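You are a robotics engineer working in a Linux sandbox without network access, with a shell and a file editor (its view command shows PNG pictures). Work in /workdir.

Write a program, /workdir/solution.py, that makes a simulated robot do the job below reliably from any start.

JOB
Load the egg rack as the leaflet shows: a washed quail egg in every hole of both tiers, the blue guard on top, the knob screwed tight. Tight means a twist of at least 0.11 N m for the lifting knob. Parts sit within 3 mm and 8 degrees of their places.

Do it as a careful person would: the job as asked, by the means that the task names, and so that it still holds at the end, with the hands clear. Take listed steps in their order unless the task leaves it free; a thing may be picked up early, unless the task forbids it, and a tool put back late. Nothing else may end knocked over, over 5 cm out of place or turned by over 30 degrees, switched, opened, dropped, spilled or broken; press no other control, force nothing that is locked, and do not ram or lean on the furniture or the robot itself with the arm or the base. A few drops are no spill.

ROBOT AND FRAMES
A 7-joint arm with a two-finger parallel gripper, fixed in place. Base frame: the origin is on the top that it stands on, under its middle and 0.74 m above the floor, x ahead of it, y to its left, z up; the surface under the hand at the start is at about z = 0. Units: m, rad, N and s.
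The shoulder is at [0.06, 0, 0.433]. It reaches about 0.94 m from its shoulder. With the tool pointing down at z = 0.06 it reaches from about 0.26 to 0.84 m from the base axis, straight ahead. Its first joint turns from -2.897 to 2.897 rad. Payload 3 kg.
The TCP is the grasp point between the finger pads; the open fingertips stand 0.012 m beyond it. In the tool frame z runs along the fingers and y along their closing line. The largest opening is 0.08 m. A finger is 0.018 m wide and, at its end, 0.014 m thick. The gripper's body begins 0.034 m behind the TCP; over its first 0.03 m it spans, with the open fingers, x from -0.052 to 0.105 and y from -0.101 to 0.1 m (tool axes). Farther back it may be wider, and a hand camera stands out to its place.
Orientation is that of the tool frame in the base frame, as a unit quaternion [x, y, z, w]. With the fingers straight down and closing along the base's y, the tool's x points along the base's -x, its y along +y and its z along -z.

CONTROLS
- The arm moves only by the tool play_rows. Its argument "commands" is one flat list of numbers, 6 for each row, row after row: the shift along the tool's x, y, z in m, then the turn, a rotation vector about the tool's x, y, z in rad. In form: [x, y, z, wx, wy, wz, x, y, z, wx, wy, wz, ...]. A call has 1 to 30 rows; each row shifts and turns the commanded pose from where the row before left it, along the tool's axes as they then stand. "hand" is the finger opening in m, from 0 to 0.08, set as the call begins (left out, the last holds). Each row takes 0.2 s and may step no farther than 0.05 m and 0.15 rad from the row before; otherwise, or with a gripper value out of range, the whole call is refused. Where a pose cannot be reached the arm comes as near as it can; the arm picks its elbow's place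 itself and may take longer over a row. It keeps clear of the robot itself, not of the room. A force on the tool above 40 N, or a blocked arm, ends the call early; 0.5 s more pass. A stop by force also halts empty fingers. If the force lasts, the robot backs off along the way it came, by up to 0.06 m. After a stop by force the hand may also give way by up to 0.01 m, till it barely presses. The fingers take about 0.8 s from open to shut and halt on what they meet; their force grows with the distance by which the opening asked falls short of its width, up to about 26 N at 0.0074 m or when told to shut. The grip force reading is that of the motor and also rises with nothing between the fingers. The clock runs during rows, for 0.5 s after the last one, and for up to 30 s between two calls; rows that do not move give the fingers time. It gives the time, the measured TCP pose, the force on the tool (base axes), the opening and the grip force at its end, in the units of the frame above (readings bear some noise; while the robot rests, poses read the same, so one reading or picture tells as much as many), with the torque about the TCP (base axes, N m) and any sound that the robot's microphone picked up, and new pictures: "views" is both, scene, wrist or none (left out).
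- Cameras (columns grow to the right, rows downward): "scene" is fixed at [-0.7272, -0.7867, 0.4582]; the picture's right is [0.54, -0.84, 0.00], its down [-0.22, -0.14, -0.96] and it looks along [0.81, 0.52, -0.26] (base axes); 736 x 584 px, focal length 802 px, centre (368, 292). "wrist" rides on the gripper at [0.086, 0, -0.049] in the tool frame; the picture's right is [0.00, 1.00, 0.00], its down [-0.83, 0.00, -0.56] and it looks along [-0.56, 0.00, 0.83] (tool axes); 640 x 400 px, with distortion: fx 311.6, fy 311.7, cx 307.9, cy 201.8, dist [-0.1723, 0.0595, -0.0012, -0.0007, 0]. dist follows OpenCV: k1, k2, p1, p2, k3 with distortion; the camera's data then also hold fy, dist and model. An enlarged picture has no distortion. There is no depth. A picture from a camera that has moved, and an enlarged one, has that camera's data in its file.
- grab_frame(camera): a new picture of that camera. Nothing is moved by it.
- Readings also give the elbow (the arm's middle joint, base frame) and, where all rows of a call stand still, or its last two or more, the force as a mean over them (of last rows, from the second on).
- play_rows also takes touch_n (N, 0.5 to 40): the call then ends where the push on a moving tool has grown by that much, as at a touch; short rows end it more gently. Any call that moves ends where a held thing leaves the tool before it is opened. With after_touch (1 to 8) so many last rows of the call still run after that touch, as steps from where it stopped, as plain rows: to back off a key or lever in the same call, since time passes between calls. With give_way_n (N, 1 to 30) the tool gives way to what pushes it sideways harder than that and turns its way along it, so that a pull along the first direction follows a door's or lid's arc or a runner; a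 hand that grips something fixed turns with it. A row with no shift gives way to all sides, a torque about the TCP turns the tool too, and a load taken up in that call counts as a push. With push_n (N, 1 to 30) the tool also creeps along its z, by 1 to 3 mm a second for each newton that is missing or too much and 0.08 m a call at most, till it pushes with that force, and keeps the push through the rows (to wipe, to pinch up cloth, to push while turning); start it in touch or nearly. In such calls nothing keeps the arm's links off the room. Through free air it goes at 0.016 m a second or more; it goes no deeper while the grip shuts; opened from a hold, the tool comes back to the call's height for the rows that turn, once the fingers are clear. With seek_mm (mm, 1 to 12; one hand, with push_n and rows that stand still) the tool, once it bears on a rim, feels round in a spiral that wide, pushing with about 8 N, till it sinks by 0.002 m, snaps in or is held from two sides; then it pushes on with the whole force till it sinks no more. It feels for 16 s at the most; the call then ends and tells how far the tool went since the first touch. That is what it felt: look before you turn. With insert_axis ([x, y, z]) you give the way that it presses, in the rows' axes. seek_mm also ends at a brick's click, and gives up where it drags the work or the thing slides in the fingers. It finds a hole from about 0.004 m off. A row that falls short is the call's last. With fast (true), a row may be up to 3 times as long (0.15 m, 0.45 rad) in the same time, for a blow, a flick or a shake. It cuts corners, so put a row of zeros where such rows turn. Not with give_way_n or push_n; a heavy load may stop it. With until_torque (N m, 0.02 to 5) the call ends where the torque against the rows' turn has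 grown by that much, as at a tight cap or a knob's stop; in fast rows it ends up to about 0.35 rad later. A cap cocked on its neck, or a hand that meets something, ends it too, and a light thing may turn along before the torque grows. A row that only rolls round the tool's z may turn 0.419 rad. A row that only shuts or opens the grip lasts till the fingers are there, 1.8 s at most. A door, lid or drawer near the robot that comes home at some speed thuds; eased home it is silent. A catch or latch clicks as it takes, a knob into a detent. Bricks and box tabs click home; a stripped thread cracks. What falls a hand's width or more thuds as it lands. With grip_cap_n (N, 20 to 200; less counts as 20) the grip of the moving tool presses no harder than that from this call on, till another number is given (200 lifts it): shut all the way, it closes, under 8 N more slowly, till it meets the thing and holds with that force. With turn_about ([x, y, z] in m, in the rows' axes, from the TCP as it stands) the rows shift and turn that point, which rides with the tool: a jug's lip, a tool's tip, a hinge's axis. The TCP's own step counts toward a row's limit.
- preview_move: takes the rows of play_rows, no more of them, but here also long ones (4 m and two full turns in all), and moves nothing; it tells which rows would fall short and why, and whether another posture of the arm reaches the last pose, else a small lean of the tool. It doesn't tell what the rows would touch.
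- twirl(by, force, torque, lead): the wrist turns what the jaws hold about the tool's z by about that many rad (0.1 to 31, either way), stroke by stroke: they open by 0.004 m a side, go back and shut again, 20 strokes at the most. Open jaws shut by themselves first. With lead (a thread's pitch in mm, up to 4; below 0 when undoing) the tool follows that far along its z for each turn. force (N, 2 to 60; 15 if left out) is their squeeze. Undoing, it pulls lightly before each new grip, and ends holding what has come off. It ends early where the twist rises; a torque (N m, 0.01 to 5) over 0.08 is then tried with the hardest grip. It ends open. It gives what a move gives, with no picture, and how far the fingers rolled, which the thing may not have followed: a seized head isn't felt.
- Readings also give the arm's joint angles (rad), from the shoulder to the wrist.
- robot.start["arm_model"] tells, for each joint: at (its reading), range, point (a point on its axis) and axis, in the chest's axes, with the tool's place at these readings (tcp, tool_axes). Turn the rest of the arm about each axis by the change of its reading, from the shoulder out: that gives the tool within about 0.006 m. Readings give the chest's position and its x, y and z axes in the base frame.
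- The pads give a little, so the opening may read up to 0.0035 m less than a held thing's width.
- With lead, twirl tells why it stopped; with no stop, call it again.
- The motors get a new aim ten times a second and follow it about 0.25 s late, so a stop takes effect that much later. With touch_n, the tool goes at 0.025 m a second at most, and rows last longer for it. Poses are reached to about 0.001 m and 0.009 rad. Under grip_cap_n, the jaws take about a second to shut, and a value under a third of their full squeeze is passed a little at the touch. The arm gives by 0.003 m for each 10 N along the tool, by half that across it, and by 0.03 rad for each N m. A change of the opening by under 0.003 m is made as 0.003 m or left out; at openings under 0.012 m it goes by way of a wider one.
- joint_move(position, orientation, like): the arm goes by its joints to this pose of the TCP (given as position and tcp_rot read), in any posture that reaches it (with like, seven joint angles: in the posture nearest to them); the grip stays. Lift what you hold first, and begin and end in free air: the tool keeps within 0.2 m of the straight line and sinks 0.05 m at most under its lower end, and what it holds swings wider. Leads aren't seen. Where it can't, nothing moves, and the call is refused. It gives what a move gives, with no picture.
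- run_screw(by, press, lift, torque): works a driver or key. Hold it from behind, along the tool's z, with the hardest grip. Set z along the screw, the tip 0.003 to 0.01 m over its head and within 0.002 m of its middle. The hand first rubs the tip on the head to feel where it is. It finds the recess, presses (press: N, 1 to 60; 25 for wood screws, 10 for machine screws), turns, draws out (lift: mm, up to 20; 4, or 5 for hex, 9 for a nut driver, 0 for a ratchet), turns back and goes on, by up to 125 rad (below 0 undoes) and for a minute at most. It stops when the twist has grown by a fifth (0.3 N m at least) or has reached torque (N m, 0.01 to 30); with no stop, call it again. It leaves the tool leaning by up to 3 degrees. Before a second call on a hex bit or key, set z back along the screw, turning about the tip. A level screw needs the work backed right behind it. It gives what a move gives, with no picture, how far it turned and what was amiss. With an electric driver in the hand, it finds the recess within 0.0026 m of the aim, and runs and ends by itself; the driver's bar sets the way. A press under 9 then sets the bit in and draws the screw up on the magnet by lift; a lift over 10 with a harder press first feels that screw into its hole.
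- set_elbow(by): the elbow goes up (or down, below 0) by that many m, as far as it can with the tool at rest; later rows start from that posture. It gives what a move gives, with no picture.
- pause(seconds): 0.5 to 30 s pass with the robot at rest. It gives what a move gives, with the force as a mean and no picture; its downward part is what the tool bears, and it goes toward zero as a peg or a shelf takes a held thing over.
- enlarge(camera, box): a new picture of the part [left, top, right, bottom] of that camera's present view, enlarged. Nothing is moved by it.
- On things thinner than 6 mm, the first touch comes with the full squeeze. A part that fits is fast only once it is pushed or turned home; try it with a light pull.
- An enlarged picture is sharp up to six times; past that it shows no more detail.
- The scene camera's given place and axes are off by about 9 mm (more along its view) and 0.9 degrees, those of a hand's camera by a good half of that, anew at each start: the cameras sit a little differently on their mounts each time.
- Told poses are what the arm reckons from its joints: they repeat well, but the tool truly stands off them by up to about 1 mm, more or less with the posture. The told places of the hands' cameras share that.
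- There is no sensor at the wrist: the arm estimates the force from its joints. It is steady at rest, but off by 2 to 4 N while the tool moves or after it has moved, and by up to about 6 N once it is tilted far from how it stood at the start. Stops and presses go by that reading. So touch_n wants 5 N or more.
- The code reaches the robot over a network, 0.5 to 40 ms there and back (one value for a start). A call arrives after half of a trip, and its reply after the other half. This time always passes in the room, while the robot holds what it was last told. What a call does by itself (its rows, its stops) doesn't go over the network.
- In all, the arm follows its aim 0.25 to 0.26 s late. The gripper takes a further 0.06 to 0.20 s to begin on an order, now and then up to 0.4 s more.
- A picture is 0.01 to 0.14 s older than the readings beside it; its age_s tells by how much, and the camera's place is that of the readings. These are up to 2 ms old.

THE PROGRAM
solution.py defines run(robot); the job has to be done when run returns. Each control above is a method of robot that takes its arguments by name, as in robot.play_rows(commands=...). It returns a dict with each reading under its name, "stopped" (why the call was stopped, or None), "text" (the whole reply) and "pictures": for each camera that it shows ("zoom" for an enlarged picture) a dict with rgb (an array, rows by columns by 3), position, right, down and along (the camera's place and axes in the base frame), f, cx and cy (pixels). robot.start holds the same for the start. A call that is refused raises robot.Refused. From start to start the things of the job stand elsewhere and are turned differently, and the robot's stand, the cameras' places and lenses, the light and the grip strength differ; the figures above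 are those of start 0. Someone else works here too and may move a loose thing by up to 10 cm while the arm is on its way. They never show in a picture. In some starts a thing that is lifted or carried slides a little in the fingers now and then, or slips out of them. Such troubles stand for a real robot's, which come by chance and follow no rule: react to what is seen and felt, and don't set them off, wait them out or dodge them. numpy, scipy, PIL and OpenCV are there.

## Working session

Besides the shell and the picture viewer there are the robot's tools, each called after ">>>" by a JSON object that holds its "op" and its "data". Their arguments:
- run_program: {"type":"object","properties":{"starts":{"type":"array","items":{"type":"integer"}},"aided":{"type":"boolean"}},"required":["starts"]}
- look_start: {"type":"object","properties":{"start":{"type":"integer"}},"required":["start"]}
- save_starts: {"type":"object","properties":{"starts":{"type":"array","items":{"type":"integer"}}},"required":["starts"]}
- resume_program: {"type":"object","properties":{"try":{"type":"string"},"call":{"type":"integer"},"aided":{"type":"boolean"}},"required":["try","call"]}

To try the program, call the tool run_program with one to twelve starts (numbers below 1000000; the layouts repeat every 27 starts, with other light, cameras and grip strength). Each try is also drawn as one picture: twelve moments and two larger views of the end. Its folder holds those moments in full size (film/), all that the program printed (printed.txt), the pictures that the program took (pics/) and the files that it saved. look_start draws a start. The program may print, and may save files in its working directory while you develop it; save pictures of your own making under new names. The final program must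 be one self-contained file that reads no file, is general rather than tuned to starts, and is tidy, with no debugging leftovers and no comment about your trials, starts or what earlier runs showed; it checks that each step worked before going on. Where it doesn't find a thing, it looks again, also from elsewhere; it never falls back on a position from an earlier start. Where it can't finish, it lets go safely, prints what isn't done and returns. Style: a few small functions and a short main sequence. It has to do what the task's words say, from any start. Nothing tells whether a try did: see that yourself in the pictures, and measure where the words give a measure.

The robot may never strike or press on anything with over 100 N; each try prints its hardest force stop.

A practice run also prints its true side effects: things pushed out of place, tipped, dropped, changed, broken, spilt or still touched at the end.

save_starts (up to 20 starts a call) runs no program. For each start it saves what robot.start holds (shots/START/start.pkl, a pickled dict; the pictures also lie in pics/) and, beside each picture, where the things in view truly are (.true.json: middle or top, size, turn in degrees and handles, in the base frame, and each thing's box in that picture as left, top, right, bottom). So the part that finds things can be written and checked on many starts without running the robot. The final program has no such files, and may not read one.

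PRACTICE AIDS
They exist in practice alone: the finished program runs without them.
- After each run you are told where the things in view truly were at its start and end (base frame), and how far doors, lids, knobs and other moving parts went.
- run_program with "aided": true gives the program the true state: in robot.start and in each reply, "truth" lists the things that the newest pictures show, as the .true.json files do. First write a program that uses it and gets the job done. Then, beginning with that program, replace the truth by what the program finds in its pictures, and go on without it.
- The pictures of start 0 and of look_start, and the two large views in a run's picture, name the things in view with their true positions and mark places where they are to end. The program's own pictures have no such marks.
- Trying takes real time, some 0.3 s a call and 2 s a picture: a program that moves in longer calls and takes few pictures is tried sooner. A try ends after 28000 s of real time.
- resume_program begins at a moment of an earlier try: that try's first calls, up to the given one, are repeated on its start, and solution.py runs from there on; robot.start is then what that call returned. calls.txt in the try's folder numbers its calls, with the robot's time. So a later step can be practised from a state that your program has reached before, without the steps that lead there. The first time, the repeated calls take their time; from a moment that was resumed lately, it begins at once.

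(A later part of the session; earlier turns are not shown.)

>>> {"op": "run_program", "data": {"starts": [200,201,202,203,204,205,206,207,208,209,210,211], "aided": false}}

```text
start 200: the program ran to its end; ended at 1026 s after 750 calls; force stops 0; side effects: none; picture: runs/052_start200/film.png
truly, at the start (base frame, m): egg rack foot middle [0.339, -0.141, 0.067], turned -33.0 degrees; egg tier middle [0.134, -0.2, 0.027], turned -141.0 degrees; washed quail egg middle [0.454, 0.151, 0.03], turned -135.0 degrees; washed quail egg middle [0.417, 0.114, 0.03], turned -45.0 degrees; washed quail egg middle [0.381, 0.078, 0.03], turned 45.0 degrees; washed quail egg middle [0.344, 0.041, 0.03], turned 135.0 degrees; washed quail egg middle [0.491, 0.114, 0.03], turned -135.0 degrees; washed quail egg middle [0.454, 0.078, 0.03], turned -45.0 degrees; egg tier middle [0.01, -0.301, 0.027], turned -141.0 degrees; washed quail egg middle [0.417, 0.041, 0.03], turned 45.0 degrees; washed quail egg middle [0.38, 0.004, 0.03], turned 135.0 degrees; washed quail egg middle [0.527, 0.078, 0.03], turned -135.0 degrees; washed quail egg middle [0.491, 0.041, 0.03], turned -45.0 degrees; washed quail egg middle [0.454, 0.004, 0.03], turned 45.0 degrees; washed quail egg middle [0.417, -0.033, 0.03], turned 135.0 degrees; orange spacer middle [0.125, -0.352, 0.018], turned 159.0 degrees
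truly, at the end (base frame, m): egg rack foot middle [0.339, -0.14, 0.067], turned -29.0 degrees; egg tier middle [0.339, -0.14, 0.089], turned -90.0 degrees; washed quail egg middle [0.379, -0.163, 0.035], turned -156.0 degrees; washed quail egg middle [0.299, -0.117, 0.084], turned 131.0 degrees; washed quail egg middle [0.339, -0.094, 0.036], turned 62.0 degrees; washed quail egg middle [0.299, -0.163, 0.085], turned 14.0 degrees; washed quail egg middle [0.379, -0.117, 0.036], turned -129.0 degrees; egg tier middle [0.339, -0.14, 0.041], turned -150.0 degrees; washed quail egg middle [0.3, -0.118, 0.035], turned -23.0 degrees; washed quail egg middle [0.339, -0.094, 0.084], turned -98.0 degrees; washed quail egg middle [0.339, -0.186, 0.085], turned -62.0 degrees; washed quail egg middle [0.379, -0.117, 0.085], turned 71.0 degrees; washed quail egg middle [0.379, -0.163, 0.085], turned -180.0 degrees; blue egg guard middle [0.339, -0.14, 0.114], turned -90.0 degrees; lifting knob middle [0.339, -0.14, 0.137], turned -155.0 degrees; egg rack leaflet middle [0.528, -0.327, 0.133], turned -134.0 degrees
The rack is loaded and its knob is tight.

start 201: the program ran to its end; ended at 951 s after 699 calls; force stops 0; side effects: none; picture: runs/052_start201/film.png
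truly, at the start (base frame, m): egg rack foot middle [0.275, 0.331, 0.067], turned -91.0 degrees; egg tier middle [0.238, 0.121, 0.027], turned -85.0 degrees; washed quail egg middle [0.214, 0.628, 0.03], turned -90.0 degrees; washed quail egg middle [0.214, 0.576, 0.03], turned 0.0 degrees; washed quail egg middle [0.214, 0.524, 0.03], turned 90.0 degrees; washed quail egg middle [0.214, 0.472, 0.03], turned 180.0 degrees; washed quail egg middle [0.266, 0.628, 0.03], turned -90.0 degrees; washed quail egg middle [0.266, 0.576, 0.03], turned 0.0 degrees; egg tier middle [0.252, -0.038, 0.027], turned -85.0 degrees; washed quail egg middle [0.266, 0.524, 0.03], turned 90.0 degrees; washed quail egg middle [0.266, 0.472, 0.03], turned 180.0 degrees; washed quail egg middle [0.318, 0.628, 0.03], turned -90.0 degrees; washed quail egg middle [0.318, 0.576, 0.03], turned 0.0 degrees; washed quail egg middle [0.318, 0.524, 0.03], turned 90.0 degrees; washed quail egg middle [0.318, 0.472, 0.03], turned 180.0 degrees; orange spacer middle [0.35, -0.071, 0.018], turned 101.0 degrees
truly, at the end (base frame, m): egg rack foot middle [0.276, 0.33, 0.067], turned -91.0 degrees; egg tier middle [0.276, 0.33, 0.089], turned -92.0 degrees; washed quail egg middle [0.276, 0.376, 0.035], turned 4.0 degrees; washed quail egg middle [0.235, 0.307, 0.036], turned -133.0 degrees; washed quail egg middle [0.275, 0.285, 0.085], turned 8.0 degrees; washed quail egg middle [0.235, 0.309, 0.084], turned 173.0 degrees; egg tier middle [0.275, 0.33, 0.041], turned -31.0 degrees; washed quail egg middle [0.236, 0.353, 0.035], turned -126.0 degrees; washed quail egg middle [0.317, 0.352, 0.084], turned -59.0 degrees; washed quail egg middle [0.278, 0.376, 0.084], turned 35.0 degrees; washed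 quail egg middle [0.237, 0.355, 0.085], turned 43.0 degrees; washed quail egg middle [0.315, 0.306, 0.084], turned 174.0 degrees; blue egg guard middle [0.276, 0.33, 0.114], turned -31.0 degrees; lifting knob middle [0.276, 0.33, 0.137], turned -82.0 degrees; green egg board middle [0.27, 0.551, 0.016], turned -90.0 degrees
The rack is loaded and its knob is tight.

start 202: the program ran to its end; ended at 933 s after 683 calls; force stops 0; side effects: none; picture: runs/052_start202/film.png
truly, at the start (base frame, m): egg rack foot middle [0.518, 0.083, 0.067], turned -146.0 degrees; egg tier middle [0.319, 0.008, 0.027], turned -132.0 degrees; washed quail egg middle [0.666, 0.363, 0.03], turned -135.0 degrees; washed quail egg middle [0.629, 0.326, 0.03], turned -45.0 degrees; washed quail egg middle [0.593, 0.29, 0.03], turned 45.0 degrees; washed quail egg middle [0.556, 0.253, 0.03], turned 135.0 degrees; washed quail egg middle [0.703, 0.326, 0.03], turned -135.0 degrees; washed quail egg middle [0.666, 0.29, 0.03], turned -45.0 degrees; egg tier middle [0.212, -0.111, 0.027], turned -132.0 degrees; washed quail egg middle [0.629, 0.253, 0.03], turned 45.0 degrees; washed quail egg middle [0.593, 0.216, 0.03], turned 135.0 degrees; washed quail egg middle [0.74, 0.29, 0.03], turned -135.0 degrees; washed quail egg middle [0.703, 0.253, 0.03], turned -45.0 degrees; washed quail egg middle [0.666, 0.216, 0.03], turned 45.0 degrees; washed quail egg middle [0.629, 0.18, 0.03], turned 135.0 degrees; orange spacer middle [0.359, -0.204, 0.018], turned -20.0 degrees
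truly, at the end (base frame, m): egg rack foot middle [0.518, 0.083, 0.067], turned -146.0 degrees; egg tier middle [0.518, 0.083, 0.041], turned -87.0 degrees; washed quail egg middle [0.556, 0.108, 0.036], turned 166.0 degrees; washed quail egg middle [0.477, 0.104, 0.036], turned 155.0 degrees; washed quail egg middle [0.521, 0.036, 0.085], turned -11.0 degrees; washed quail egg middle [0.48, 0.056, 0.085], turned 80.0 degrees; egg tier middle [0.518, 0.082, 0.089], turned -86.0 degrees; washed quail egg middle [0.515, 0.129, 0.035], turned 89.0 degrees; washed quail egg middle [0.559, 0.063, 0.085], turned 104.0 degrees; washed quail egg middle [0.514, 0.128, 0.085], turned -14.0 degrees; washed quail egg middle [0.476, 0.102, 0.085], turned -153.0 degrees; washed quail egg middle [0.555, 0.108, 0.085], turned -105.0 degrees; blue egg guard middle [0.518, 0.083, 0.114], turned -86.0 degrees; lifting knob middle [0.518, 0.083, 0.137], turned -114.0 degrees; tier board middle [0.314, -0.095, 0.016], turned -132.0 degrees; egg rack leaflet middle [0.677, -0.217, 0.133], turned -128.0 degrees
The rack is loaded and its knob is tight.

start 203: the program ran to its end; ended at 988 s after 733 calls; force stops 0; side effects: none; picture: runs/052_start203/film.png
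truly, at the start (base frame, m): egg rack foot middle [0.37, 0.111, 0.067], turned -7.0 degrees; egg tier middle [0.225, -0.078, 0.027], turned -92.0 degrees; washed quail egg middle [0.214, 0.428, 0.03], turned -90.0 degrees; washed quail egg middle [0.214, 0.376, 0.03], turned 0.0 degrees; washed quail egg middle [0.214, 0.324, 0.03], turned 90.0 degrees; washed quail egg middle [0.214, 0.272, 0.03], turned 180.0 degrees; washed quail egg middle [0.266, 0.428, 0.03], turned -90.0 degrees; washed quail egg middle [0.266, 0.376, 0.03], turned 0.0 degrees; egg tier middle [0.221, -0.238, 0.027], turned -92.0 degrees; washed quail egg middle [0.266, 0.324, 0.03], turned 90.0 degrees; washed quail egg middle [0.266, 0.272, 0.03], turned 180.0 degrees; washed quail egg middle [0.318, 0.428, 0.03], turned -90.0 degrees; washed quail egg middle [0.318, 0.376, 0.03], turned 0.0 degrees; washed quail egg middle [0.318, 0.324, 0.03], turned 90.0 degrees; washed quail egg middle [0.318, 0.272, 0.03], turned 180.0 degrees; orange spacer middle [0.336, -0.192, 0.018], turned -43.0 degrees
truly, at the end (base frame, m): egg rack foot middle [0.367, 0.127, 0.067], turned -7.0 degrees; egg tier middle [0.367, 0.127, 0.089], turned -9.0 degrees; washed quail egg middle [0.395, 0.163, 0.035], turned -137.0 degrees; washed quail egg middle [0.321, 0.135, 0.085], turned 62.0 degrees; washed quail egg middle [0.338, 0.092, 0.084], turned 26.0 degrees; egg tier middle [0.367, 0.127, 0.041], turned 53.0 degrees; washed quail egg middle [0.321, 0.133, 0.036], turned 172.0 degrees; washed quail egg middle [0.349, 0.169, 0.036], turned -162.0 degrees; washed quail egg middle [0.351, 0.17, 0.085], turned -71.0 degrees; washed quail egg middle [0.383, 0.084, 0.084], turned -65.0 degrees; washed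 quail egg middle [0.396, 0.163, 0.084], turned 79.0 degrees; washed quail egg middle [0.412, 0.12, 0.085], turned -172.0 degrees; blue egg guard middle [0.367, 0.127, 0.114], turned -67.0 degrees; lifting knob middle [0.367, 0.127, 0.137], turned 25.0 degrees; egg rack leaflet middle [0.593, 0.11, 0.133], turned -91.0 degrees; green egg board middle [0.27, 0.351, 0.016], turned -90.0 degrees
The rack is loaded and its knob is tight.

start 204: the program ran to its end; ended at 1065 s after 791 calls; force stops 0; side effects: none; picture: runs/052_start204/film.png
truly, at the start (base frame, m): egg rack foot middle [0.316, -0.14, 0.067], turned -122.0 degrees; egg tier middle [0.13, -0.205, 0.027], turned -135.0 degrees; washed quail egg middle [0.454, 0.151, 0.03], turned -135.0 degrees; washed quail egg middle [0.417, 0.114, 0.03], turned -45.0 degrees; washed quail egg middle [0.381, 0.078, 0.03], turned 45.0 degrees; washed quail egg middle [0.344, 0.041, 0.03], turned 135.0 degrees; washed quail egg middle [0.491, 0.114, 0.03], turned -135.0 degrees; washed quail egg middle [0.454, 0.078, 0.03], turned -45.0 degrees; egg tier middle [0.018, -0.319, 0.027], turned -135.0 degrees; washed quail egg middle [0.417, 0.041, 0.03], turned 45.0 degrees; washed quail egg middle [0.38, 0.004, 0.03], turned 135.0 degrees; washed quail egg middle [0.527, 0.078, 0.03], turned -135.0 degrees; washed quail egg middle [0.491, 0.041, 0.03], turned -45.0 degrees; washed quail egg middle [0.454, 0.004, 0.03], turned 45.0 degrees; washed quail egg middle [0.417, -0.033, 0.03], turned 135.0 degrees; orange spacer middle [0.099, -0.486, 0.018], turned -26.0 degrees
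truly, at the end (base frame, m): egg rack foot middle [0.336, -0.158, 0.067], turned -118.0 degrees; egg tier middle [0.336, -0.158, 0.089], turned -57.0 degrees; washed quail egg middle [0.383, -0.154, 0.036], turned -7.0 degrees; washed quail egg middle [0.291, -0.161, 0.084], turned 25.0 degrees; washed quail egg middle [0.31, -0.121, 0.035], turned 28.0 degrees; egg tier middle [0.337, -0.158, 0.041], turned -54.0 degrees; washed quail egg middle [0.356, -0.116, 0.036], turned 64.0 degrees; washed quail egg middle [0.316, -0.199, 0.084], turned 120.0 degrees; washed quail egg middle [0.357, -0.117, 0.084], turned -58.0 degrees; washed quail egg middle [0.362, -0.197, 0.084], turned 26.0 degrees; washed quail egg middle [0.311, -0.12, 0.084], turned 116.0 degrees; washed quail egg middle [0.382, -0.156, 0.084], turned 31.0 degrees; blue egg guard middle [0.336, -0.159, 0.114], turned -118.0 degrees; lifting knob middle [0.336, -0.158, 0.137], turned 50.0 degrees; egg rack leaflet middle [0.608, -0.275, 0.133], turned -140.0 degrees; green egg board middle [0.438, 0.055, 0.016], turned -135.0 degrees
The rack is loaded and its knob is tight.

start 205: the program ran to its end; ended at 1187 s after 897 calls; force stops 0; side effects: none; picture: runs/052_start205/film.png
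truly, at the start (base frame, m): egg rack foot middle [0.299, -0.135, 0.067], turned -64.0 degrees; egg tier middle [0.11, -0.22, 0.027], turned -130.0 degrees; washed quail egg middle [0.466, 0.162, 0.03], turned -136.0 degrees; washed quail egg middle [0.429, 0.126, 0.03], turned -46.0 degrees; washed quail egg middle [0.392, 0.089, 0.03], turned 44.0 degrees; washed quail egg middle [0.354, 0.053, 0.03], turned 134.0 degrees; washed quail egg middle [0.502, 0.125, 0.03], turned -136.0 degrees; washed quail egg middle [0.465, 0.088, 0.03], turned -46.0 degrees; egg tier middle [0.006, -0.342, 0.027], turned -130.0 degrees; washed quail egg middle [0.428, 0.052, 0.03], turned 44.0 degrees; washed quail egg middle [0.391, 0.016, 0.03], turned 134.0 degrees; washed quail egg middle [0.539, 0.087, 0.03], turned -136.0 degrees; washed quail egg middle [0.501, 0.051, 0.03], turned -46.0 degrees; washed quail egg middle [0.464, 0.015, 0.03], turned 44.0 degrees; washed quail egg middle [0.427, -0.021, 0.03], turned 134.0 degrees; orange spacer middle [0.099, -0.398, 0.018], turned -3.0 degrees
truly, at the end (base frame, m): egg rack foot middle [0.33, -0.153, 0.067], turned -63.0 degrees; egg tier middle [0.33, -0.153, 0.089], turned -125.0 degrees; washed quail egg middle [0.35, -0.194, 0.036], turned -173.0 degrees; washed quail egg middle [0.284, -0.15, 0.035], turned 157.0 degrees; washed quail egg middle [0.304, -0.19, 0.085], turned 35.0 degrees; washed quail egg middle [0.31, -0.112, 0.035], turned -70.0 degrees; washed quail egg middle [0.304, -0.191, 0.035], turned -117.0 degrees; egg tier middle [0.33, -0.153, 0.041], turned -64.0 degrees; washed quail egg middle [0.284, -0.149, 0.084], turned -41.0 degrees; washed quail egg middle [0.35, -0.194, 0.085], turned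 111.0 degrees; washed quail egg middle [0.356, -0.115, 0.084], turned 2.0 degrees; washed quail egg middle [0.31, -0.111, 0.084], turned 139.0 degrees; washed quail egg middle [0.376, -0.156, 0.084], turned -93.0 degrees; blue egg guard middle [0.33, -0.152, 0.114], turned -124.0 degrees; lifting knob middle [0.33, -0.153, 0.137], turned 13.0 degrees; egg rack leaflet middle [0.572, -0.297, 0.133], turned -129.0 degrees
The rack is loaded and its knob is tight.

start 206: the program ran to its end; ended at 984 s after 712 calls; force stops 0; side effects: none; picture: runs/052_start206/film.png
truly, at the start (base frame, m): egg rack foot middle [0.371, 0.075, 0.067], turned -72.0 degrees; egg tier middle [0.244, -0.125, 0.027], turned -92.0 degrees; washed quail egg middle [0.214, 0.378, 0.03], turned -90.0 degrees; washed quail egg middle [0.214, 0.326, 0.03], turned 0.0 degrees; washed quail egg middle [0.214, 0.274, 0.03], turned 90.0 degrees; washed quail egg middle [0.214, 0.222, 0.03], turned 180.0 degrees; washed quail egg middle [0.266, 0.378, 0.03], turned -90.0 degrees; washed quail egg middle [0.266, 0.326, 0.03], turned 0.0 degrees; egg tier middle [0.239, -0.285, 0.027], turned -92.0 degrees; washed quail egg middle [0.266, 0.274, 0.03], turned 90.0 degrees; washed quail egg middle [0.266, 0.222, 0.03], turned 180.0 degrees; washed quail egg middle [0.318, 0.378, 0.03], turned -90.0 degrees; washed quail egg middle [0.318, 0.326, 0.03], turned 0.0 degrees; washed quail egg middle [0.318, 0.274, 0.03], turned 90.0 degrees; washed quail egg middle [0.318, 0.222, 0.03], turned 180.0 degrees; orange spacer middle [0.38, -0.251, 0.018], turned -92.0 degrees
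truly, at the end (base frame, m): egg rack foot middle [0.372, 0.075, 0.067], turned -72.0 degrees; egg tier middle [0.372, 0.075, 0.089], turned -13.0 degrees; washed quail egg middle [0.327, 0.085, 0.036], turned -13.0 degrees; washed quail egg middle [0.358, 0.119, 0.084], turned 63.0 degrees; washed quail egg middle [0.416, 0.065, 0.085], turned 177.0 degrees; washed quail egg middle [0.341, 0.042, 0.036], turned 151.0 degrees; washed quail egg middle [0.358, 0.119, 0.036], turned 21.0 degrees; egg tier middle [0.372, 0.075, 0.041], turned -132.0 degrees; washed quail egg middle [0.327, 0.086, 0.084], turned 158.0 degrees; washed quail egg middle [0.34, 0.042, 0.085], turned 50.0 degrees; washed quail egg middle [0.403, 0.109, 0.035], turned -136.0 degrees; washed quail egg middle [0.385, 0.031, 0.084], turned 68.0 degrees; washed quail egg middle [0.403, 0.109, 0.084], turned -160.0 degrees; blue egg guard middle [0.371, 0.075, 0.114], turned -74.0 degrees; lifting knob middle [0.372, 0.075, 0.137], turned -74.0 degrees; egg rack leaflet middle [0.618, 0.116, 0.133], turned -98.0 degrees
The rack is loaded and its knob is tight.

start 207: the program ran to its end; ended at 949 s after 701 calls; force stops 0; side effects: none; picture: runs/052_start207/film.png
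truly, at the start (base frame, m): egg rack foot middle [0.391, 0.221, 0.067], turned -108.0 degrees; egg tier middle [0.255, 0.033, 0.027], turned -94.0 degrees; washed quail egg middle [0.212, 0.534, 0.03], turned -90.0 degrees; washed quail egg middle [0.213, 0.482, 0.03], turned 0.0 degrees; washed quail egg middle [0.213, 0.43, 0.03], turned 90.0 degrees; washed quail egg middle [0.214, 0.378, 0.03], turned -180.0 degrees; washed quail egg middle [0.264, 0.535, 0.03], turned -90.0 degrees; washed quail egg middle [0.265, 0.483, 0.03], turned 0.0 degrees; egg tier middle [0.243, -0.126, 0.027], turned -94.0 degrees; washed quail egg middle [0.265, 0.431, 0.03], turned 90.0 degrees; washed quail egg middle [0.266, 0.379, 0.03], turned -180.0 degrees; washed quail egg middle [0.316, 0.535, 0.03], turned -90.0 degrees; washed quail egg middle [0.317, 0.483, 0.03], turned 0.0 degrees; washed quail egg middle [0.317, 0.431, 0.03], turned 90.0 degrees; washed quail egg middle [0.318, 0.379, 0.03], turned -180.0 degrees; blue egg guard middle [0.39, 0.023, 0.018], turned -94.0 degrees
truly, at the end (base frame, m): egg rack foot middle [0.391, 0.221, 0.067], turned -108.0 degrees; egg tier middle [0.391, 0.221, 0.089], turned -46.0 degrees; washed quail egg middle [0.407, 0.264, 0.036], turned 157.0 degrees; washed quail egg middle [0.436, 0.229, 0.035], turned 1.0 degrees; washed quail egg middle [0.362, 0.257, 0.036], turned 131.0 degrees; washed quail egg middle [0.346, 0.21, 0.084], turned -53.0 degrees; washed quail egg middle [0.378, 0.177, 0.085], turned -67.0 degrees; egg tier middle [0.391, 0.221, 0.041], turned 10.0 degrees; washed quail egg middle [0.346, 0.213, 0.035], turned -87.0 degrees; washed quail egg middle [0.423, 0.188, 0.085], turned -137.0 degrees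; washed quail egg middle [0.404, 0.265, 0.085], turned 22.0 degrees; washed quail egg middle [0.436, 0.232, 0.085], turned 99.0 degrees; washed quail egg middle [0.359, 0.254, 0.084], turned 122.0 degrees; blue egg guard middle [0.391, 0.221, 0.114], turned -48.0 degrees; lifting knob middle [0.391, 0.221, 0.137], turned -32.0 degrees; egg rack leaflet middle [0.614, 0.148, 0.133], turned -94.0 degrees
The rack is loaded and its knob is tight.

start 208: the program ran to its end; ended at 1023 s after 754 calls; force stops 0; side effects: none; picture: runs/052_start208/film.png
truly, at the start (base frame, m): egg rack foot middle [0.332, 0.316, 0.067], turned -79.0 degrees; egg tier middle [0.254, 0.141, 0.027], turned -91.0 degrees; washed quail egg middle [0.214, 0.628, 0.03], turned -90.0 degrees; washed quail egg middle [0.214, 0.576, 0.03], turned 0.0 degrees; washed quail egg middle [0.214, 0.524, 0.03], turned 90.0 degrees; washed quail egg middle [0.214, 0.472, 0.03], turned 180.0 degrees; washed quail egg middle [0.266, 0.628, 0.03], turned -90.0 degrees; washed quail egg middle [0.266, 0.576, 0.03], turned 0.0 degrees; egg tier middle [0.251, -0.019, 0.027], turned -91.0 degrees; washed quail egg middle [0.266, 0.524, 0.03], turned 90.0 degrees; washed quail egg middle [0.266, 0.472, 0.03], turned 180.0 degrees; washed quail egg middle [0.318, 0.628, 0.03], turned -90.0 degrees; washed quail egg middle [0.318, 0.576, 0.03], turned 0.0 degrees; washed quail egg middle [0.318, 0.524, 0.03], turned 90.0 degrees; washed quail egg middle [0.318, 0.472, 0.03], turned 180.0 degrees; orange spacer middle [0.354, -0.002, 0.018], turned 103.0 degrees
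truly, at the end (base frame, m): egg rack foot middle [0.332, 0.316, 0.067], turned -79.0 degrees; egg tier middle [0.332, 0.316, 0.089], turned -18.0 degrees; washed quail egg middle [0.29, 0.334, 0.036], turned 68.0 degrees; washed quail egg middle [0.369, 0.344, 0.036], turned 50.0 degrees; washed quail egg middle [0.326, 0.361, 0.036], turned 173.0 degrees; washed quail egg middle [0.298, 0.285, 0.084], turned -165.0 degrees; egg tier middle [0.332, 0.316, 0.041], turned -83.0 degrees; washed quail egg middle [0.342, 0.271, 0.085], turned -177.0 degrees; washed quail egg middle [0.322, 0.361, 0.085], turned 0.0 degrees; washed quail egg middle [0.376, 0.302, 0.084], turned -157.0 degrees; washed quail egg middle [0.288, 0.33, 0.084], turned -160.0 degrees; washed quail egg middle [0.366, 0.347, 0.085], turned 131.0 degrees; blue egg guard middle [0.332, 0.316, 0.114], turned -81.0 degrees; lifting knob middle [0.332, 0.316, 0.137], turned -104.0 degrees; egg rack leaflet middle [0.612, 0.392, 0.133], turned -95.0 degrees; tier board middle [0.318, 0.06, 0.016], turned -91.0 degrees
The rack is loaded and its knob is tight.

start 209: the program ran to its end; ended at 968 s after 692 calls; force stops 0; side effects: none; picture: runs/052_start209/film.png
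truly, at the start (base frame, m): egg rack foot middle [0.312, 0.129, 0.067], turned -99.0 degrees; egg tier middle [0.227, -0.08, 0.027], turned -85.0 degrees; washed quail egg middle [0.214, 0.428, 0.03], turned -90.0 degrees; washed quail egg middle [0.214, 0.376, 0.03], turned 0.0 degrees; washed quail egg middle [0.214, 0.324, 0.03], turned 90.0 degrees; washed quail egg middle [0.214, 0.272, 0.03], turned 180.0 degrees; washed quail egg middle [0.266, 0.428, 0.03], turned -90.0 degrees; washed quail egg middle [0.266, 0.376, 0.03], turned 0.0 degrees; egg tier middle [0.241, -0.239, 0.027], turned -85.0 degrees; washed quail egg middle [0.266, 0.324, 0.03], turned 90.0 degrees; washed quail egg middle [0.266, 0.272, 0.03], turned 180.0 degrees; washed quail egg middle [0.318, 0.428, 0.03], turned -90.0 degrees; washed quail egg middle [0.318, 0.376, 0.03], turned 0.0 degrees; washed quail egg middle [0.318, 0.324, 0.03], turned 90.0 degrees; washed quail egg middle [0.318, 0.272, 0.03], turned 180.0 degrees; orange spacer middle [0.393, -0.169, 0.018], turned -86.0 degrees
truly, at the end (base frame, m): egg rack foot middle [0.34, 0.145, 0.067], turned -102.0 degrees; egg tier middle [0.34, 0.145, 0.089], turned -44.0 degrees; washed quail egg middle [0.297, 0.131, 0.035], turned 115.0 degrees; washed quail egg middle [0.384, 0.16, 0.036], turned 32.0 degrees; washed quail egg middle [0.307, 0.177, 0.084], turned -97.0 degrees; washed quail egg middle [0.306, 0.176, 0.036], turned 41.0 degrees; egg tier middle [0.341, 0.145, 0.041], turned -101.0 degrees; washed quail egg middle [0.35, 0.19, 0.035], turned 73.0 degrees; washed quail egg middle [0.351, 0.19, 0.084], turned -139.0 degrees; washed quail egg middle [0.296, 0.132, 0.085], turned 155.0 degrees; washed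 quail egg middle [0.33, 0.1, 0.084], turned -97.0 degrees; washed quail egg middle [0.374, 0.114, 0.084], turned 89.0 degrees; washed quail egg middle [0.385, 0.158, 0.085], turned -129.0 degrees; blue egg guard middle [0.341, 0.145, 0.114], turned -43.0 degrees; lifting knob middle [0.34, 0.145, 0.137], turned -124.0 degrees; egg rack leaflet middle [0.62, 0.121, 0.133], turned -85.0 degrees
The rack is loaded and its knob is tight.

start 210: the program ran to its end; ended at 840 s after 710 calls; force stops 0; side effects: none; picture: runs/052_start210/film.png
truly, at the start (base frame, m): egg rack foot middle [0.327, 0.331, 0.067], turned 162.0 degrees; egg tier middle [0.256, 0.127, 0.027], turned -90.0 degrees; washed quail egg middle [0.214, 0.642, 0.03], turned -91.0 degrees; washed quail egg middle [0.213, 0.59, 0.03], turned -1.0 degrees; washed quail egg middle [0.212, 0.538, 0.03], turned 89.0 degrees; washed quail egg middle [0.211, 0.486, 0.03], turned 179.0 degrees; washed quail egg middle [0.266, 0.641, 0.03], turned -91.0 degrees; washed quail egg middle [0.265, 0.589, 0.03], turned -1.0 degrees; egg tier middle [0.256, -0.033, 0.027], turned -90.0 degrees; washed quail egg middle [0.264, 0.537, 0.03], turned 89.0 degrees; washed quail egg middle [0.263, 0.485, 0.03], turned 179.0 degrees; washed quail egg middle [0.318, 0.64, 0.03], turned -91.0 degrees; washed quail egg middle [0.317, 0.588, 0.03], turned -1.0 degrees; washed quail egg middle [0.316, 0.536, 0.03], turned 89.0 degrees; washed quail egg middle [0.315, 0.484, 0.03], turned 179.0 degrees; orange spacer middle [0.413, -0.012, 0.018], turned 109.0 degrees
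truly, at the end (base frame, m): egg rack foot middle [0.327, 0.331, 0.067], turned 162.0 degrees; egg tier middle [0.327, 0.331, 0.041], turned -81.0 degrees; washed quail egg middle [0.362, 0.36, 0.035], turned 137.0 degrees; washed quail egg middle [0.319, 0.377, 0.036], turned 18.0 degrees; washed quail egg middle [0.291, 0.302, 0.036], turned -141.0 degrees; washed quail egg middle [0.334, 0.286, 0.035], turned -1.0 degrees; washed quail egg middle [0.267, 0.641, 0.03], turned -93.0 degrees; washed quail egg middle [0.29, 0.3, 0.086], turned 135.0 degrees; egg tier middle [0.327, 0.332, 0.09], turned -20.0 degrees; washed quail egg middle [0.283, 0.348, 0.036], turned 170.0 degrees; washed quail egg middle [0.37, 0.315, 0.036], turned 65.0 degrees; washed quail egg middle [0.319, 0.64, 0.03], turned -93.0 degrees; washed quail egg middle [0.318, 0.588, 0.03], turned -3.0 degrees; washed quail egg middle [0.317, 0.536, 0.03], turned 88.0 degrees; washed quail egg middle [0.316, 0.484, 0.03], turned 177.0 degrees; blue egg guard middle [0.391, 0.128, 0.018], turned -90.0 degrees
Not finished: can't find the egg. Still to do: put on 1 x guard, put on 1 x knob, put on 6 x egg, screw the knob tight.

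start 211: the program ran to its end; ended at 1043 s after 750 calls; force stops 0; side effects: none; picture: runs/052_start211/film.png
truly, at the start (base frame, m): egg rack foot middle [0.351, 0.077, 0.067], turned -65.0 degrees; egg tier middle [0.256, -0.115, 0.027], turned -90.0 degrees; washed quail egg middle [0.214, 0.378, 0.03], turned -90.0 degrees; washed quail egg middle [0.214, 0.326, 0.03], turned 0.0 degrees; washed quail egg middle [0.214, 0.274, 0.03], turned 90.0 degrees; washed quail egg middle [0.214, 0.222, 0.03], turned 180.0 degrees; washed quail egg middle [0.266, 0.378, 0.03], turned -90.0 degrees; washed quail egg middle [0.266, 0.326, 0.03], turned 0.0 degrees; egg tier middle [0.256, -0.275, 0.027], turned -90.0 degrees; washed quail egg middle [0.266, 0.274, 0.03], turned 90.0 degrees; washed quail egg middle [0.266, 0.222, 0.03], turned 180.0 degrees; washed quail egg middle [0.318, 0.378, 0.03], turned -90.0 degrees; washed quail egg middle [0.318, 0.326, 0.03], turned 0.0 degrees; washed quail egg middle [0.318, 0.274, 0.03], turned 90.0 degrees; washed quail egg middle [0.318, 0.222, 0.03], turned 180.0 degrees; blue egg guard middle [0.391, -0.115, 0.018], turned -90.0 degrees
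truly, at the end (base frame, m): egg rack foot middle [0.359, 0.101, 0.067], turned -65.0 degrees; egg tier middle [0.359, 0.101, 0.041], turned 57.0 degrees; washed quail egg middle [0.334, 0.062, 0.036], turned 146.0 degrees; washed quail egg middle [0.313, 0.103, 0.085], turned -118.0 degrees; washed quail egg middle [0.404, 0.099, 0.085], turned -175.0 degrees; washed quail egg middle [0.313, 0.103, 0.035], turned 96.0 degrees; washed quail egg middle [0.338, 0.142, 0.036], turned 22.0 degrees; egg tier middle [0.359, 0.101, 0.089], turned -2.0 degrees; washed quail egg middle [0.384, 0.14, 0.035], turned 48.0 degrees; washed quail egg middle [0.334, 0.062, 0.084], turned 125.0 degrees; washed quail egg middle [0.338, 0.142, 0.085], turned -30.0 degrees; washed quail egg middle [0.38, 0.06, 0.085], turned -31.0 degrees; washed quail egg middle [0.383, 0.14, 0.084], turned -139.0 degrees; blue egg guard middle [0.359, 0.101, 0.114], turned -64.0 degrees; lifting knob middle [0.359, 0.101, 0.137], turned -77.0 degrees; egg rack leaflet middle [0.592, -0.027, 0.133], turned -88.0 degrees
The rack is loaded and its knob is tight.
```

View /workdir/runs/052_start210/film.png

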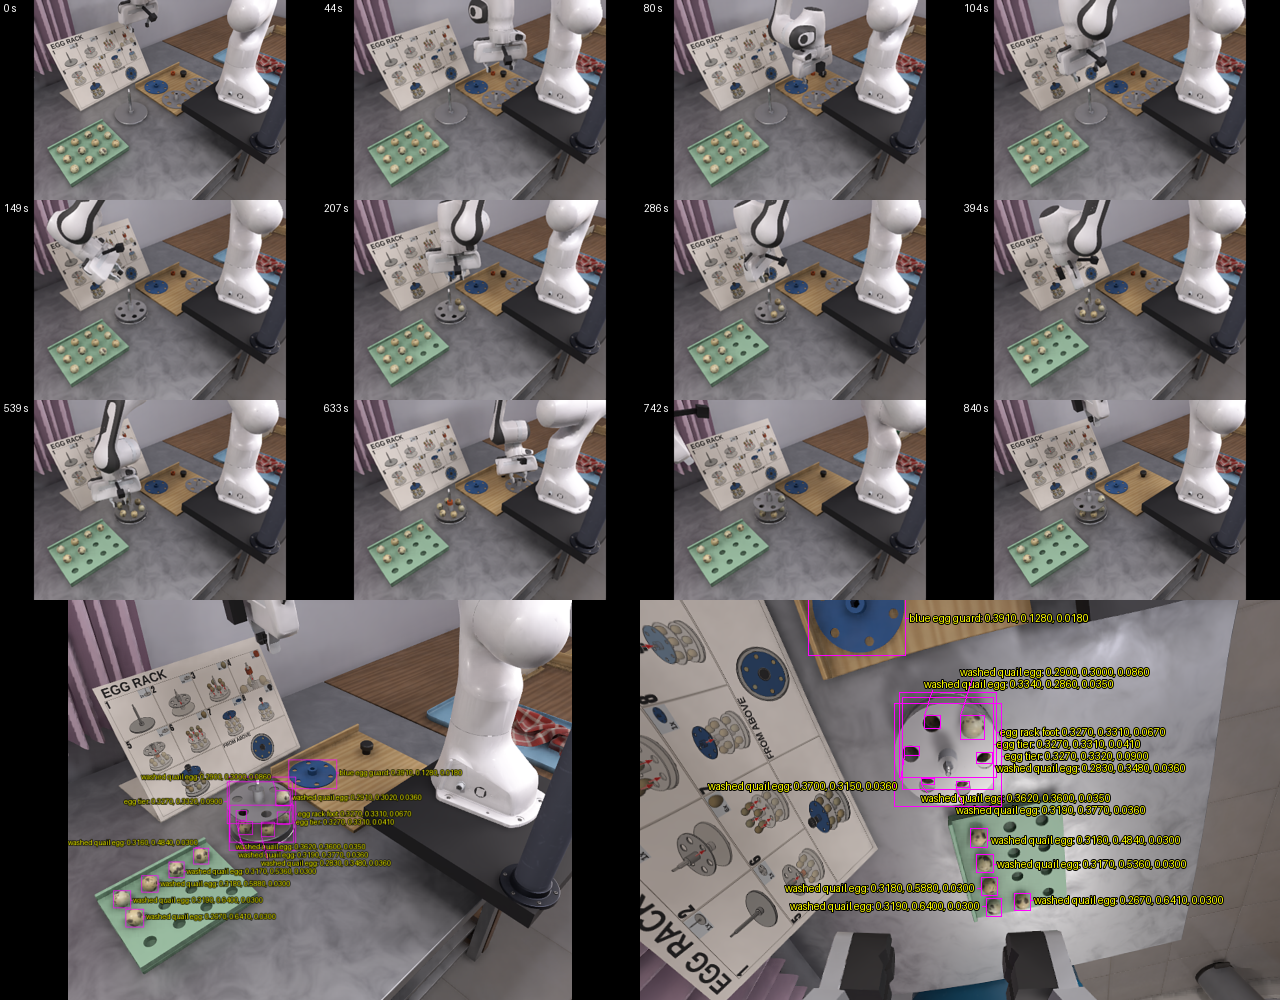

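```bash
cd /workdir && ls runs/052_start210 runs/052_start210/pics | head -20; ls runs/052_start210/pics | wc -l; awk 'NR>340' runs/052_start210/calls.txt | cut -c1-150 | head -130; cat dev/pics.py
```

```text
runs/052_start210:
calls.txt
film
film.png
pics
printed.txt
solution.py

runs/052_start210/pics:
000_scene.json
000_scene.png
000_wrist.json
000_wrist.png
005_wrist.json
005_wrist.png
008_wrist.json
008_wrist.png
012_wrist.json
012_wrist.png
015_wrist.json
276
341 410.2 s pause
342 410.3 s enlarge
343 410.7 s preview_move
344 412.1 s play_rows
345 413.8 s play_rows
346 414.7 s play_rows
347 416.6 s play_rows
348 417.6 s pause
349 418.7 s joint_move
350 420.0 s joint_move
351 420.8 s joint_move
352 421.8 s pause
353 421.8 s enlarge
354 423.4 s pause
355 423.5 s enlarge
356 424.3 s play_rows
357 426.4 s play_rows
358 427.6 s play_rows
359 429.0 s play_rows
360 430.3 s play_rows
361 431.6 s play_rows
362 432.6 s pause
363 432.7 s enlarge
364 434.7 s joint_move
365 435.7 s joint_move
366 436.8 s joint_move
367 437.8 s pause
368 437.8 s enlarge
369 438.4 s preview_move
370 439.7 s play_rows
371 441.4 s play_rows
372 442.5 s play_rows
373 444.4 s play_rows
374 445.4 s pause
375 446.6 s joint_move
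376 448.8 s joint_move
377 449.8 s joint_move
378 451.1 s play_rows
379 453.8 s play_rows
380 455.2 s play_rows
381 457.3 s play_rows
382 460.3 s joint_move
383 461.2 s joint_move
384 462.2 s joint_move
385 463.2 s pause
386 463.2 s enlarge
387 463.8 s preview_move
388 465.1 s play_rows
389 467.0 s play_rows
390 468.0 s play_rows
391 469.9 s play_rows
392 471.0 s joint_move
393 474.0 s joint_move
394 474.9 s joint_move
395 475.9 s pause
396 475.9 s enlarge
397 477.5 s pause
398 477.5 s enlarge
399 478.3 s play_rows
400 480.5 s play_rows
401 481.6 s play_rows
402 482.5 s play_rows
403 483.8 s play_rows
404 485.3 s play_rows
405 486.4 s pause
406 486.4 s enlarge
407 488.4 s joint_move
408 489.4 s joint_move
409 490.4 s joint_move
410 491.4 s pause
411 491.4 s enlarge
412 491.9 s preview_move
413 493.2 s play_rows
414 495.1 s play_rows
415 496.1 s play_rows
416 498.0 s play_rows
417 499.0 s pause
418 500.1 s joint_move
419 501.1 s joint_move
420 501.9 s joint_move
421 502.9 s pause
422 503.0 s enlarge
423 504.6 s pause
424 504.6 s enlarge
425 505.5 s play_rows
426 507.6 s play_rows
427 508.7 s play_rows
428 510.1 s play_rows
429 511.4 s play_rows
430 513.0 s play_rows
431 514.0 s pause
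432 514.0 s enlarge
433 516.2 s joint_move
434 518.5 s joint_move
435 519.5 s joint_move
436 520.5 s pause
437 520.5 s enlarge
438 521.0 s preview_move
439 522.3 s play_rows
440 524.2 s play_rows
441 525.2 s play_rows
442 527.1 s play_rows
443 528.1 s pause
444 529.2 s joint_move
445 532.0 s joint_move
446 532.8 s joint_move
447 533.8 s pause
448 533.9 s enlarge
449 535.5 s pause
450 535.5 s enlarge
451 536.4 s play_rows
452 538.5 s play_rows
453 539.6 s play_rows
454 540.6 s play_rows
455 541.9 s play_rows
456 543.2 s play_rows
457 544.2 s pause
458 544.2 s enlarge
459 545.6 s joint_move
460 547.4 s joint_move
461 548.4 s pause
462 548.4 s enlarge
463 549.6 s joint_move
464 550.6 s pause
465 550.7 s enlarge
466 552.0 s joint_move
467 553.0 s pause
468 553.0 s enlarge
469 554.2 s joint_move
470 555.3 s pause
exec(open('/workdir/dev/off.py').read())
# pics.py run i,j,k [cols] [scale]
K=load(sys.argv[1])['kept']; idx=[int(i) for i in sys.argv[2].split(',')]
sheet('/workdir/v/a.png',[overlay(view_of(K[i]),[(shape_of(K[i],n),p) for n,p in K[i]['marks']]) for i in idx],int(sys.argv[3]) if len(sys.argv)>3 else 3,float(sys.argv[4]) if len(sys.argv)>4 else 1,idx)
```

```bash
cd /workdir && awk 'NR>470' runs/052_start210/calls.txt | awk '{printf "%s:%s ", $1, substr($4,1,5)}'; echo; ls runs/052_start210/pics | grep png | awk -F_ '$1>470' | tr '\n' ' '
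```

```text
471:enlar 472:joint 473:pause 474:enlar 475:joint 476:pause 477:enlar 478:joint 479:joint 480:pause 481:enlar 482:previ 483:play_ 484:play_ 485:play_ 486:play_ 487:pause 488:joint 489:joint 490:joint 491:pause 492:enlar 493:pause 494:enlar 495:play_ 496:play_ 497:play_ 498:play_ 499:play_ 500:play_ 501:pause 502:enlar 503:joint 504:joint 505:joint 506:joint 507:pause 508:enlar 509:previ 510:play_ 511:play_ 512:play_ 513:play_ 514:joint 515:joint 516:joint 517:joint 518:pause 519:enlar 520:pause 521:enlar 522:play_ 523:play_ 524:play_ 525:play_ 526:play_ 527:play_ 528:pause 529:enlar 530:joint 531:joint 532:joint 533:pause 534:enlar 535:previ 536:play_ 537:play_ 538:play_ 539:play_ 540:joint 541:joint 542:joint 543:joint 544:joint 545:joint 546:pause 547:enlar 548:joint 549:pause 550:enlar 551:play_ 552:play_ 553:play_ 554:play_ 555:play_ 556:play_ 557:pause 558:enlar 559:joint 560:joint 561:joint 562:pause 563:enlar 564:previ 565:play_ 566:play_ 567:play_ 568:play_ 569:joint 570:joint 571:joint 572:pause 573:enlar 574:pause 575:enlar 576:play_ 577:play_ 578:play_ 579:play_ 580:play_ 581:play_ 582:pause 583:enlar 584:joint 585:joint 586:pause 587:enlar 588:joint 589:pause 590:enlar 591:joint 592:pause 593:enlar 594:joint 595:pause 596:grab_ 597:joint 598:pause 599:enlar 600:joint 601:pause 602:enlar 603:joint 604:pause 605:enlar 606:pause 607:enlar 608:joint 609:pause 610:enlar 611:joint 612:pause 613:enlar 614:joint 615:pause 616:enlar 617:pause 618:joint 619:pause 620:grab_ 621:joint 622:pause 623:grab_ 624:joint 625:pause 626:grab_ 627:pause 628:joint 629:pause 630:grab_ 631:joint 632:pause 633:grab_ 634:joint 635:pause 636:grab_ 637:pause 638:joint 639:pause 640:grab_ 641:joint 642:pause 643:grab_ 644:joint 645:pause 646:grab_ 647:pause 648:joint 649:pause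 650:grab_ 651:joint 652:pause 653:grab_ 654:joint 655:pause 656:grab_ 657:pause 658:joint 659:pause 660:grab_ 661:joint 662:pause 663:grab_ 664:joint 665:pause 666:grab_ 667:pause 668:joint 669:pause 670:grab_ 671:joint 672:pause 673:grab_ 674:joint 675:pause 676:grab_ 677:pause 678:joint 679:pause 680:grab_ 681:joint 682:pause 683:grab_ 684:joint 685:pause 686:grab_ 687:pause 688:joint 689:pause 690:grab_ 691:joint 692:pause 693:grab_ 694:joint 695:pause 696:grab_ 697:pause 698:joint 699:pause 700:grab_ 701:joint 702:pause 703:grab_ 704:joint 705:pause 706:grab_ 707:pause 708:joint 709:pause 710:grab_ 
477_zoom.png 482_zoom.png 493_zoom.png 495_zoom.png 504_zoom.png 508_zoom.png 511_zoom.png 514_zoom.png 517_zoom.png 520_zoom.png 523_zoom.png 527_zoom.png 539_zoom.png 541_zoom.png 549_zoom.png 555_zoom.png 567_zoom.png 569_zoom.png 577_zoom.png 582_zoom.png 596_zoom.png 599_zoom.png 607_zoom.png 613_zoom.png 623_zoom.png 625_zoom.png 633_zoom.png 637_zoom.png 640_zoom.png 644_zoom.png 647_wrist.png 650_zoom.png 653_zoom.png 656_zoom.png 658_zoom.png 661_zoom.png 664_zoom.png 667_zoom.png 671_wrist.png 674_wrist.png 677_wrist.png 682_wrist.png 685_wrist.png 688_wrist.png 692_wrist.png 695_wrist.png 698_wrist.png 702_wrist.png 705_wrist.png 708_wrist.png 712_wrist.png 716_wrist.png 719_wrist.png 723_wrist.png 726_wrist.png 729_wrist.png 733_wrist.png 736_wrist.png 739_wrist.png 743_wrist.png 746_wrist.png 750_wrist.png 754_wrist.png 757_wrist.png 760_wrist.png 764_wrist.png 
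```

```bash
cd /workdir && cat > dev/sheetp.py <<'EOF'
import sys, glob
from PIL import Image, ImageDraw
run, names = sys.argv[1], sys.argv[2].split(',')
cols = int(sys.argv[3]) if len(sys.argv) > 3 else 4
W, H = 400, 320
im = Image.new('RGB', (cols * W, ((len(names) + cols - 1) // cols) * H))
for k, n in enumerate(names):
    p = Image.open(glob.glob(f'/workdir/runs/{run}/pics/{int(n):03d}_*.png')[0]).convert('RGB'); p.thumbnail((W, H))
    ImageDraw.Draw(p).text((4, 4), n, fill=(255, 255, 0))
    im.paste(p, (k % cols * W, k // cols * H))
im.save('/workdir/v/a.png')
EOF
python3 dev/sheetp.py 052_start210 596,599,607,613,623,625,633,637,640,644,658,661,664,667,504,508
```

```text
(no output)
```

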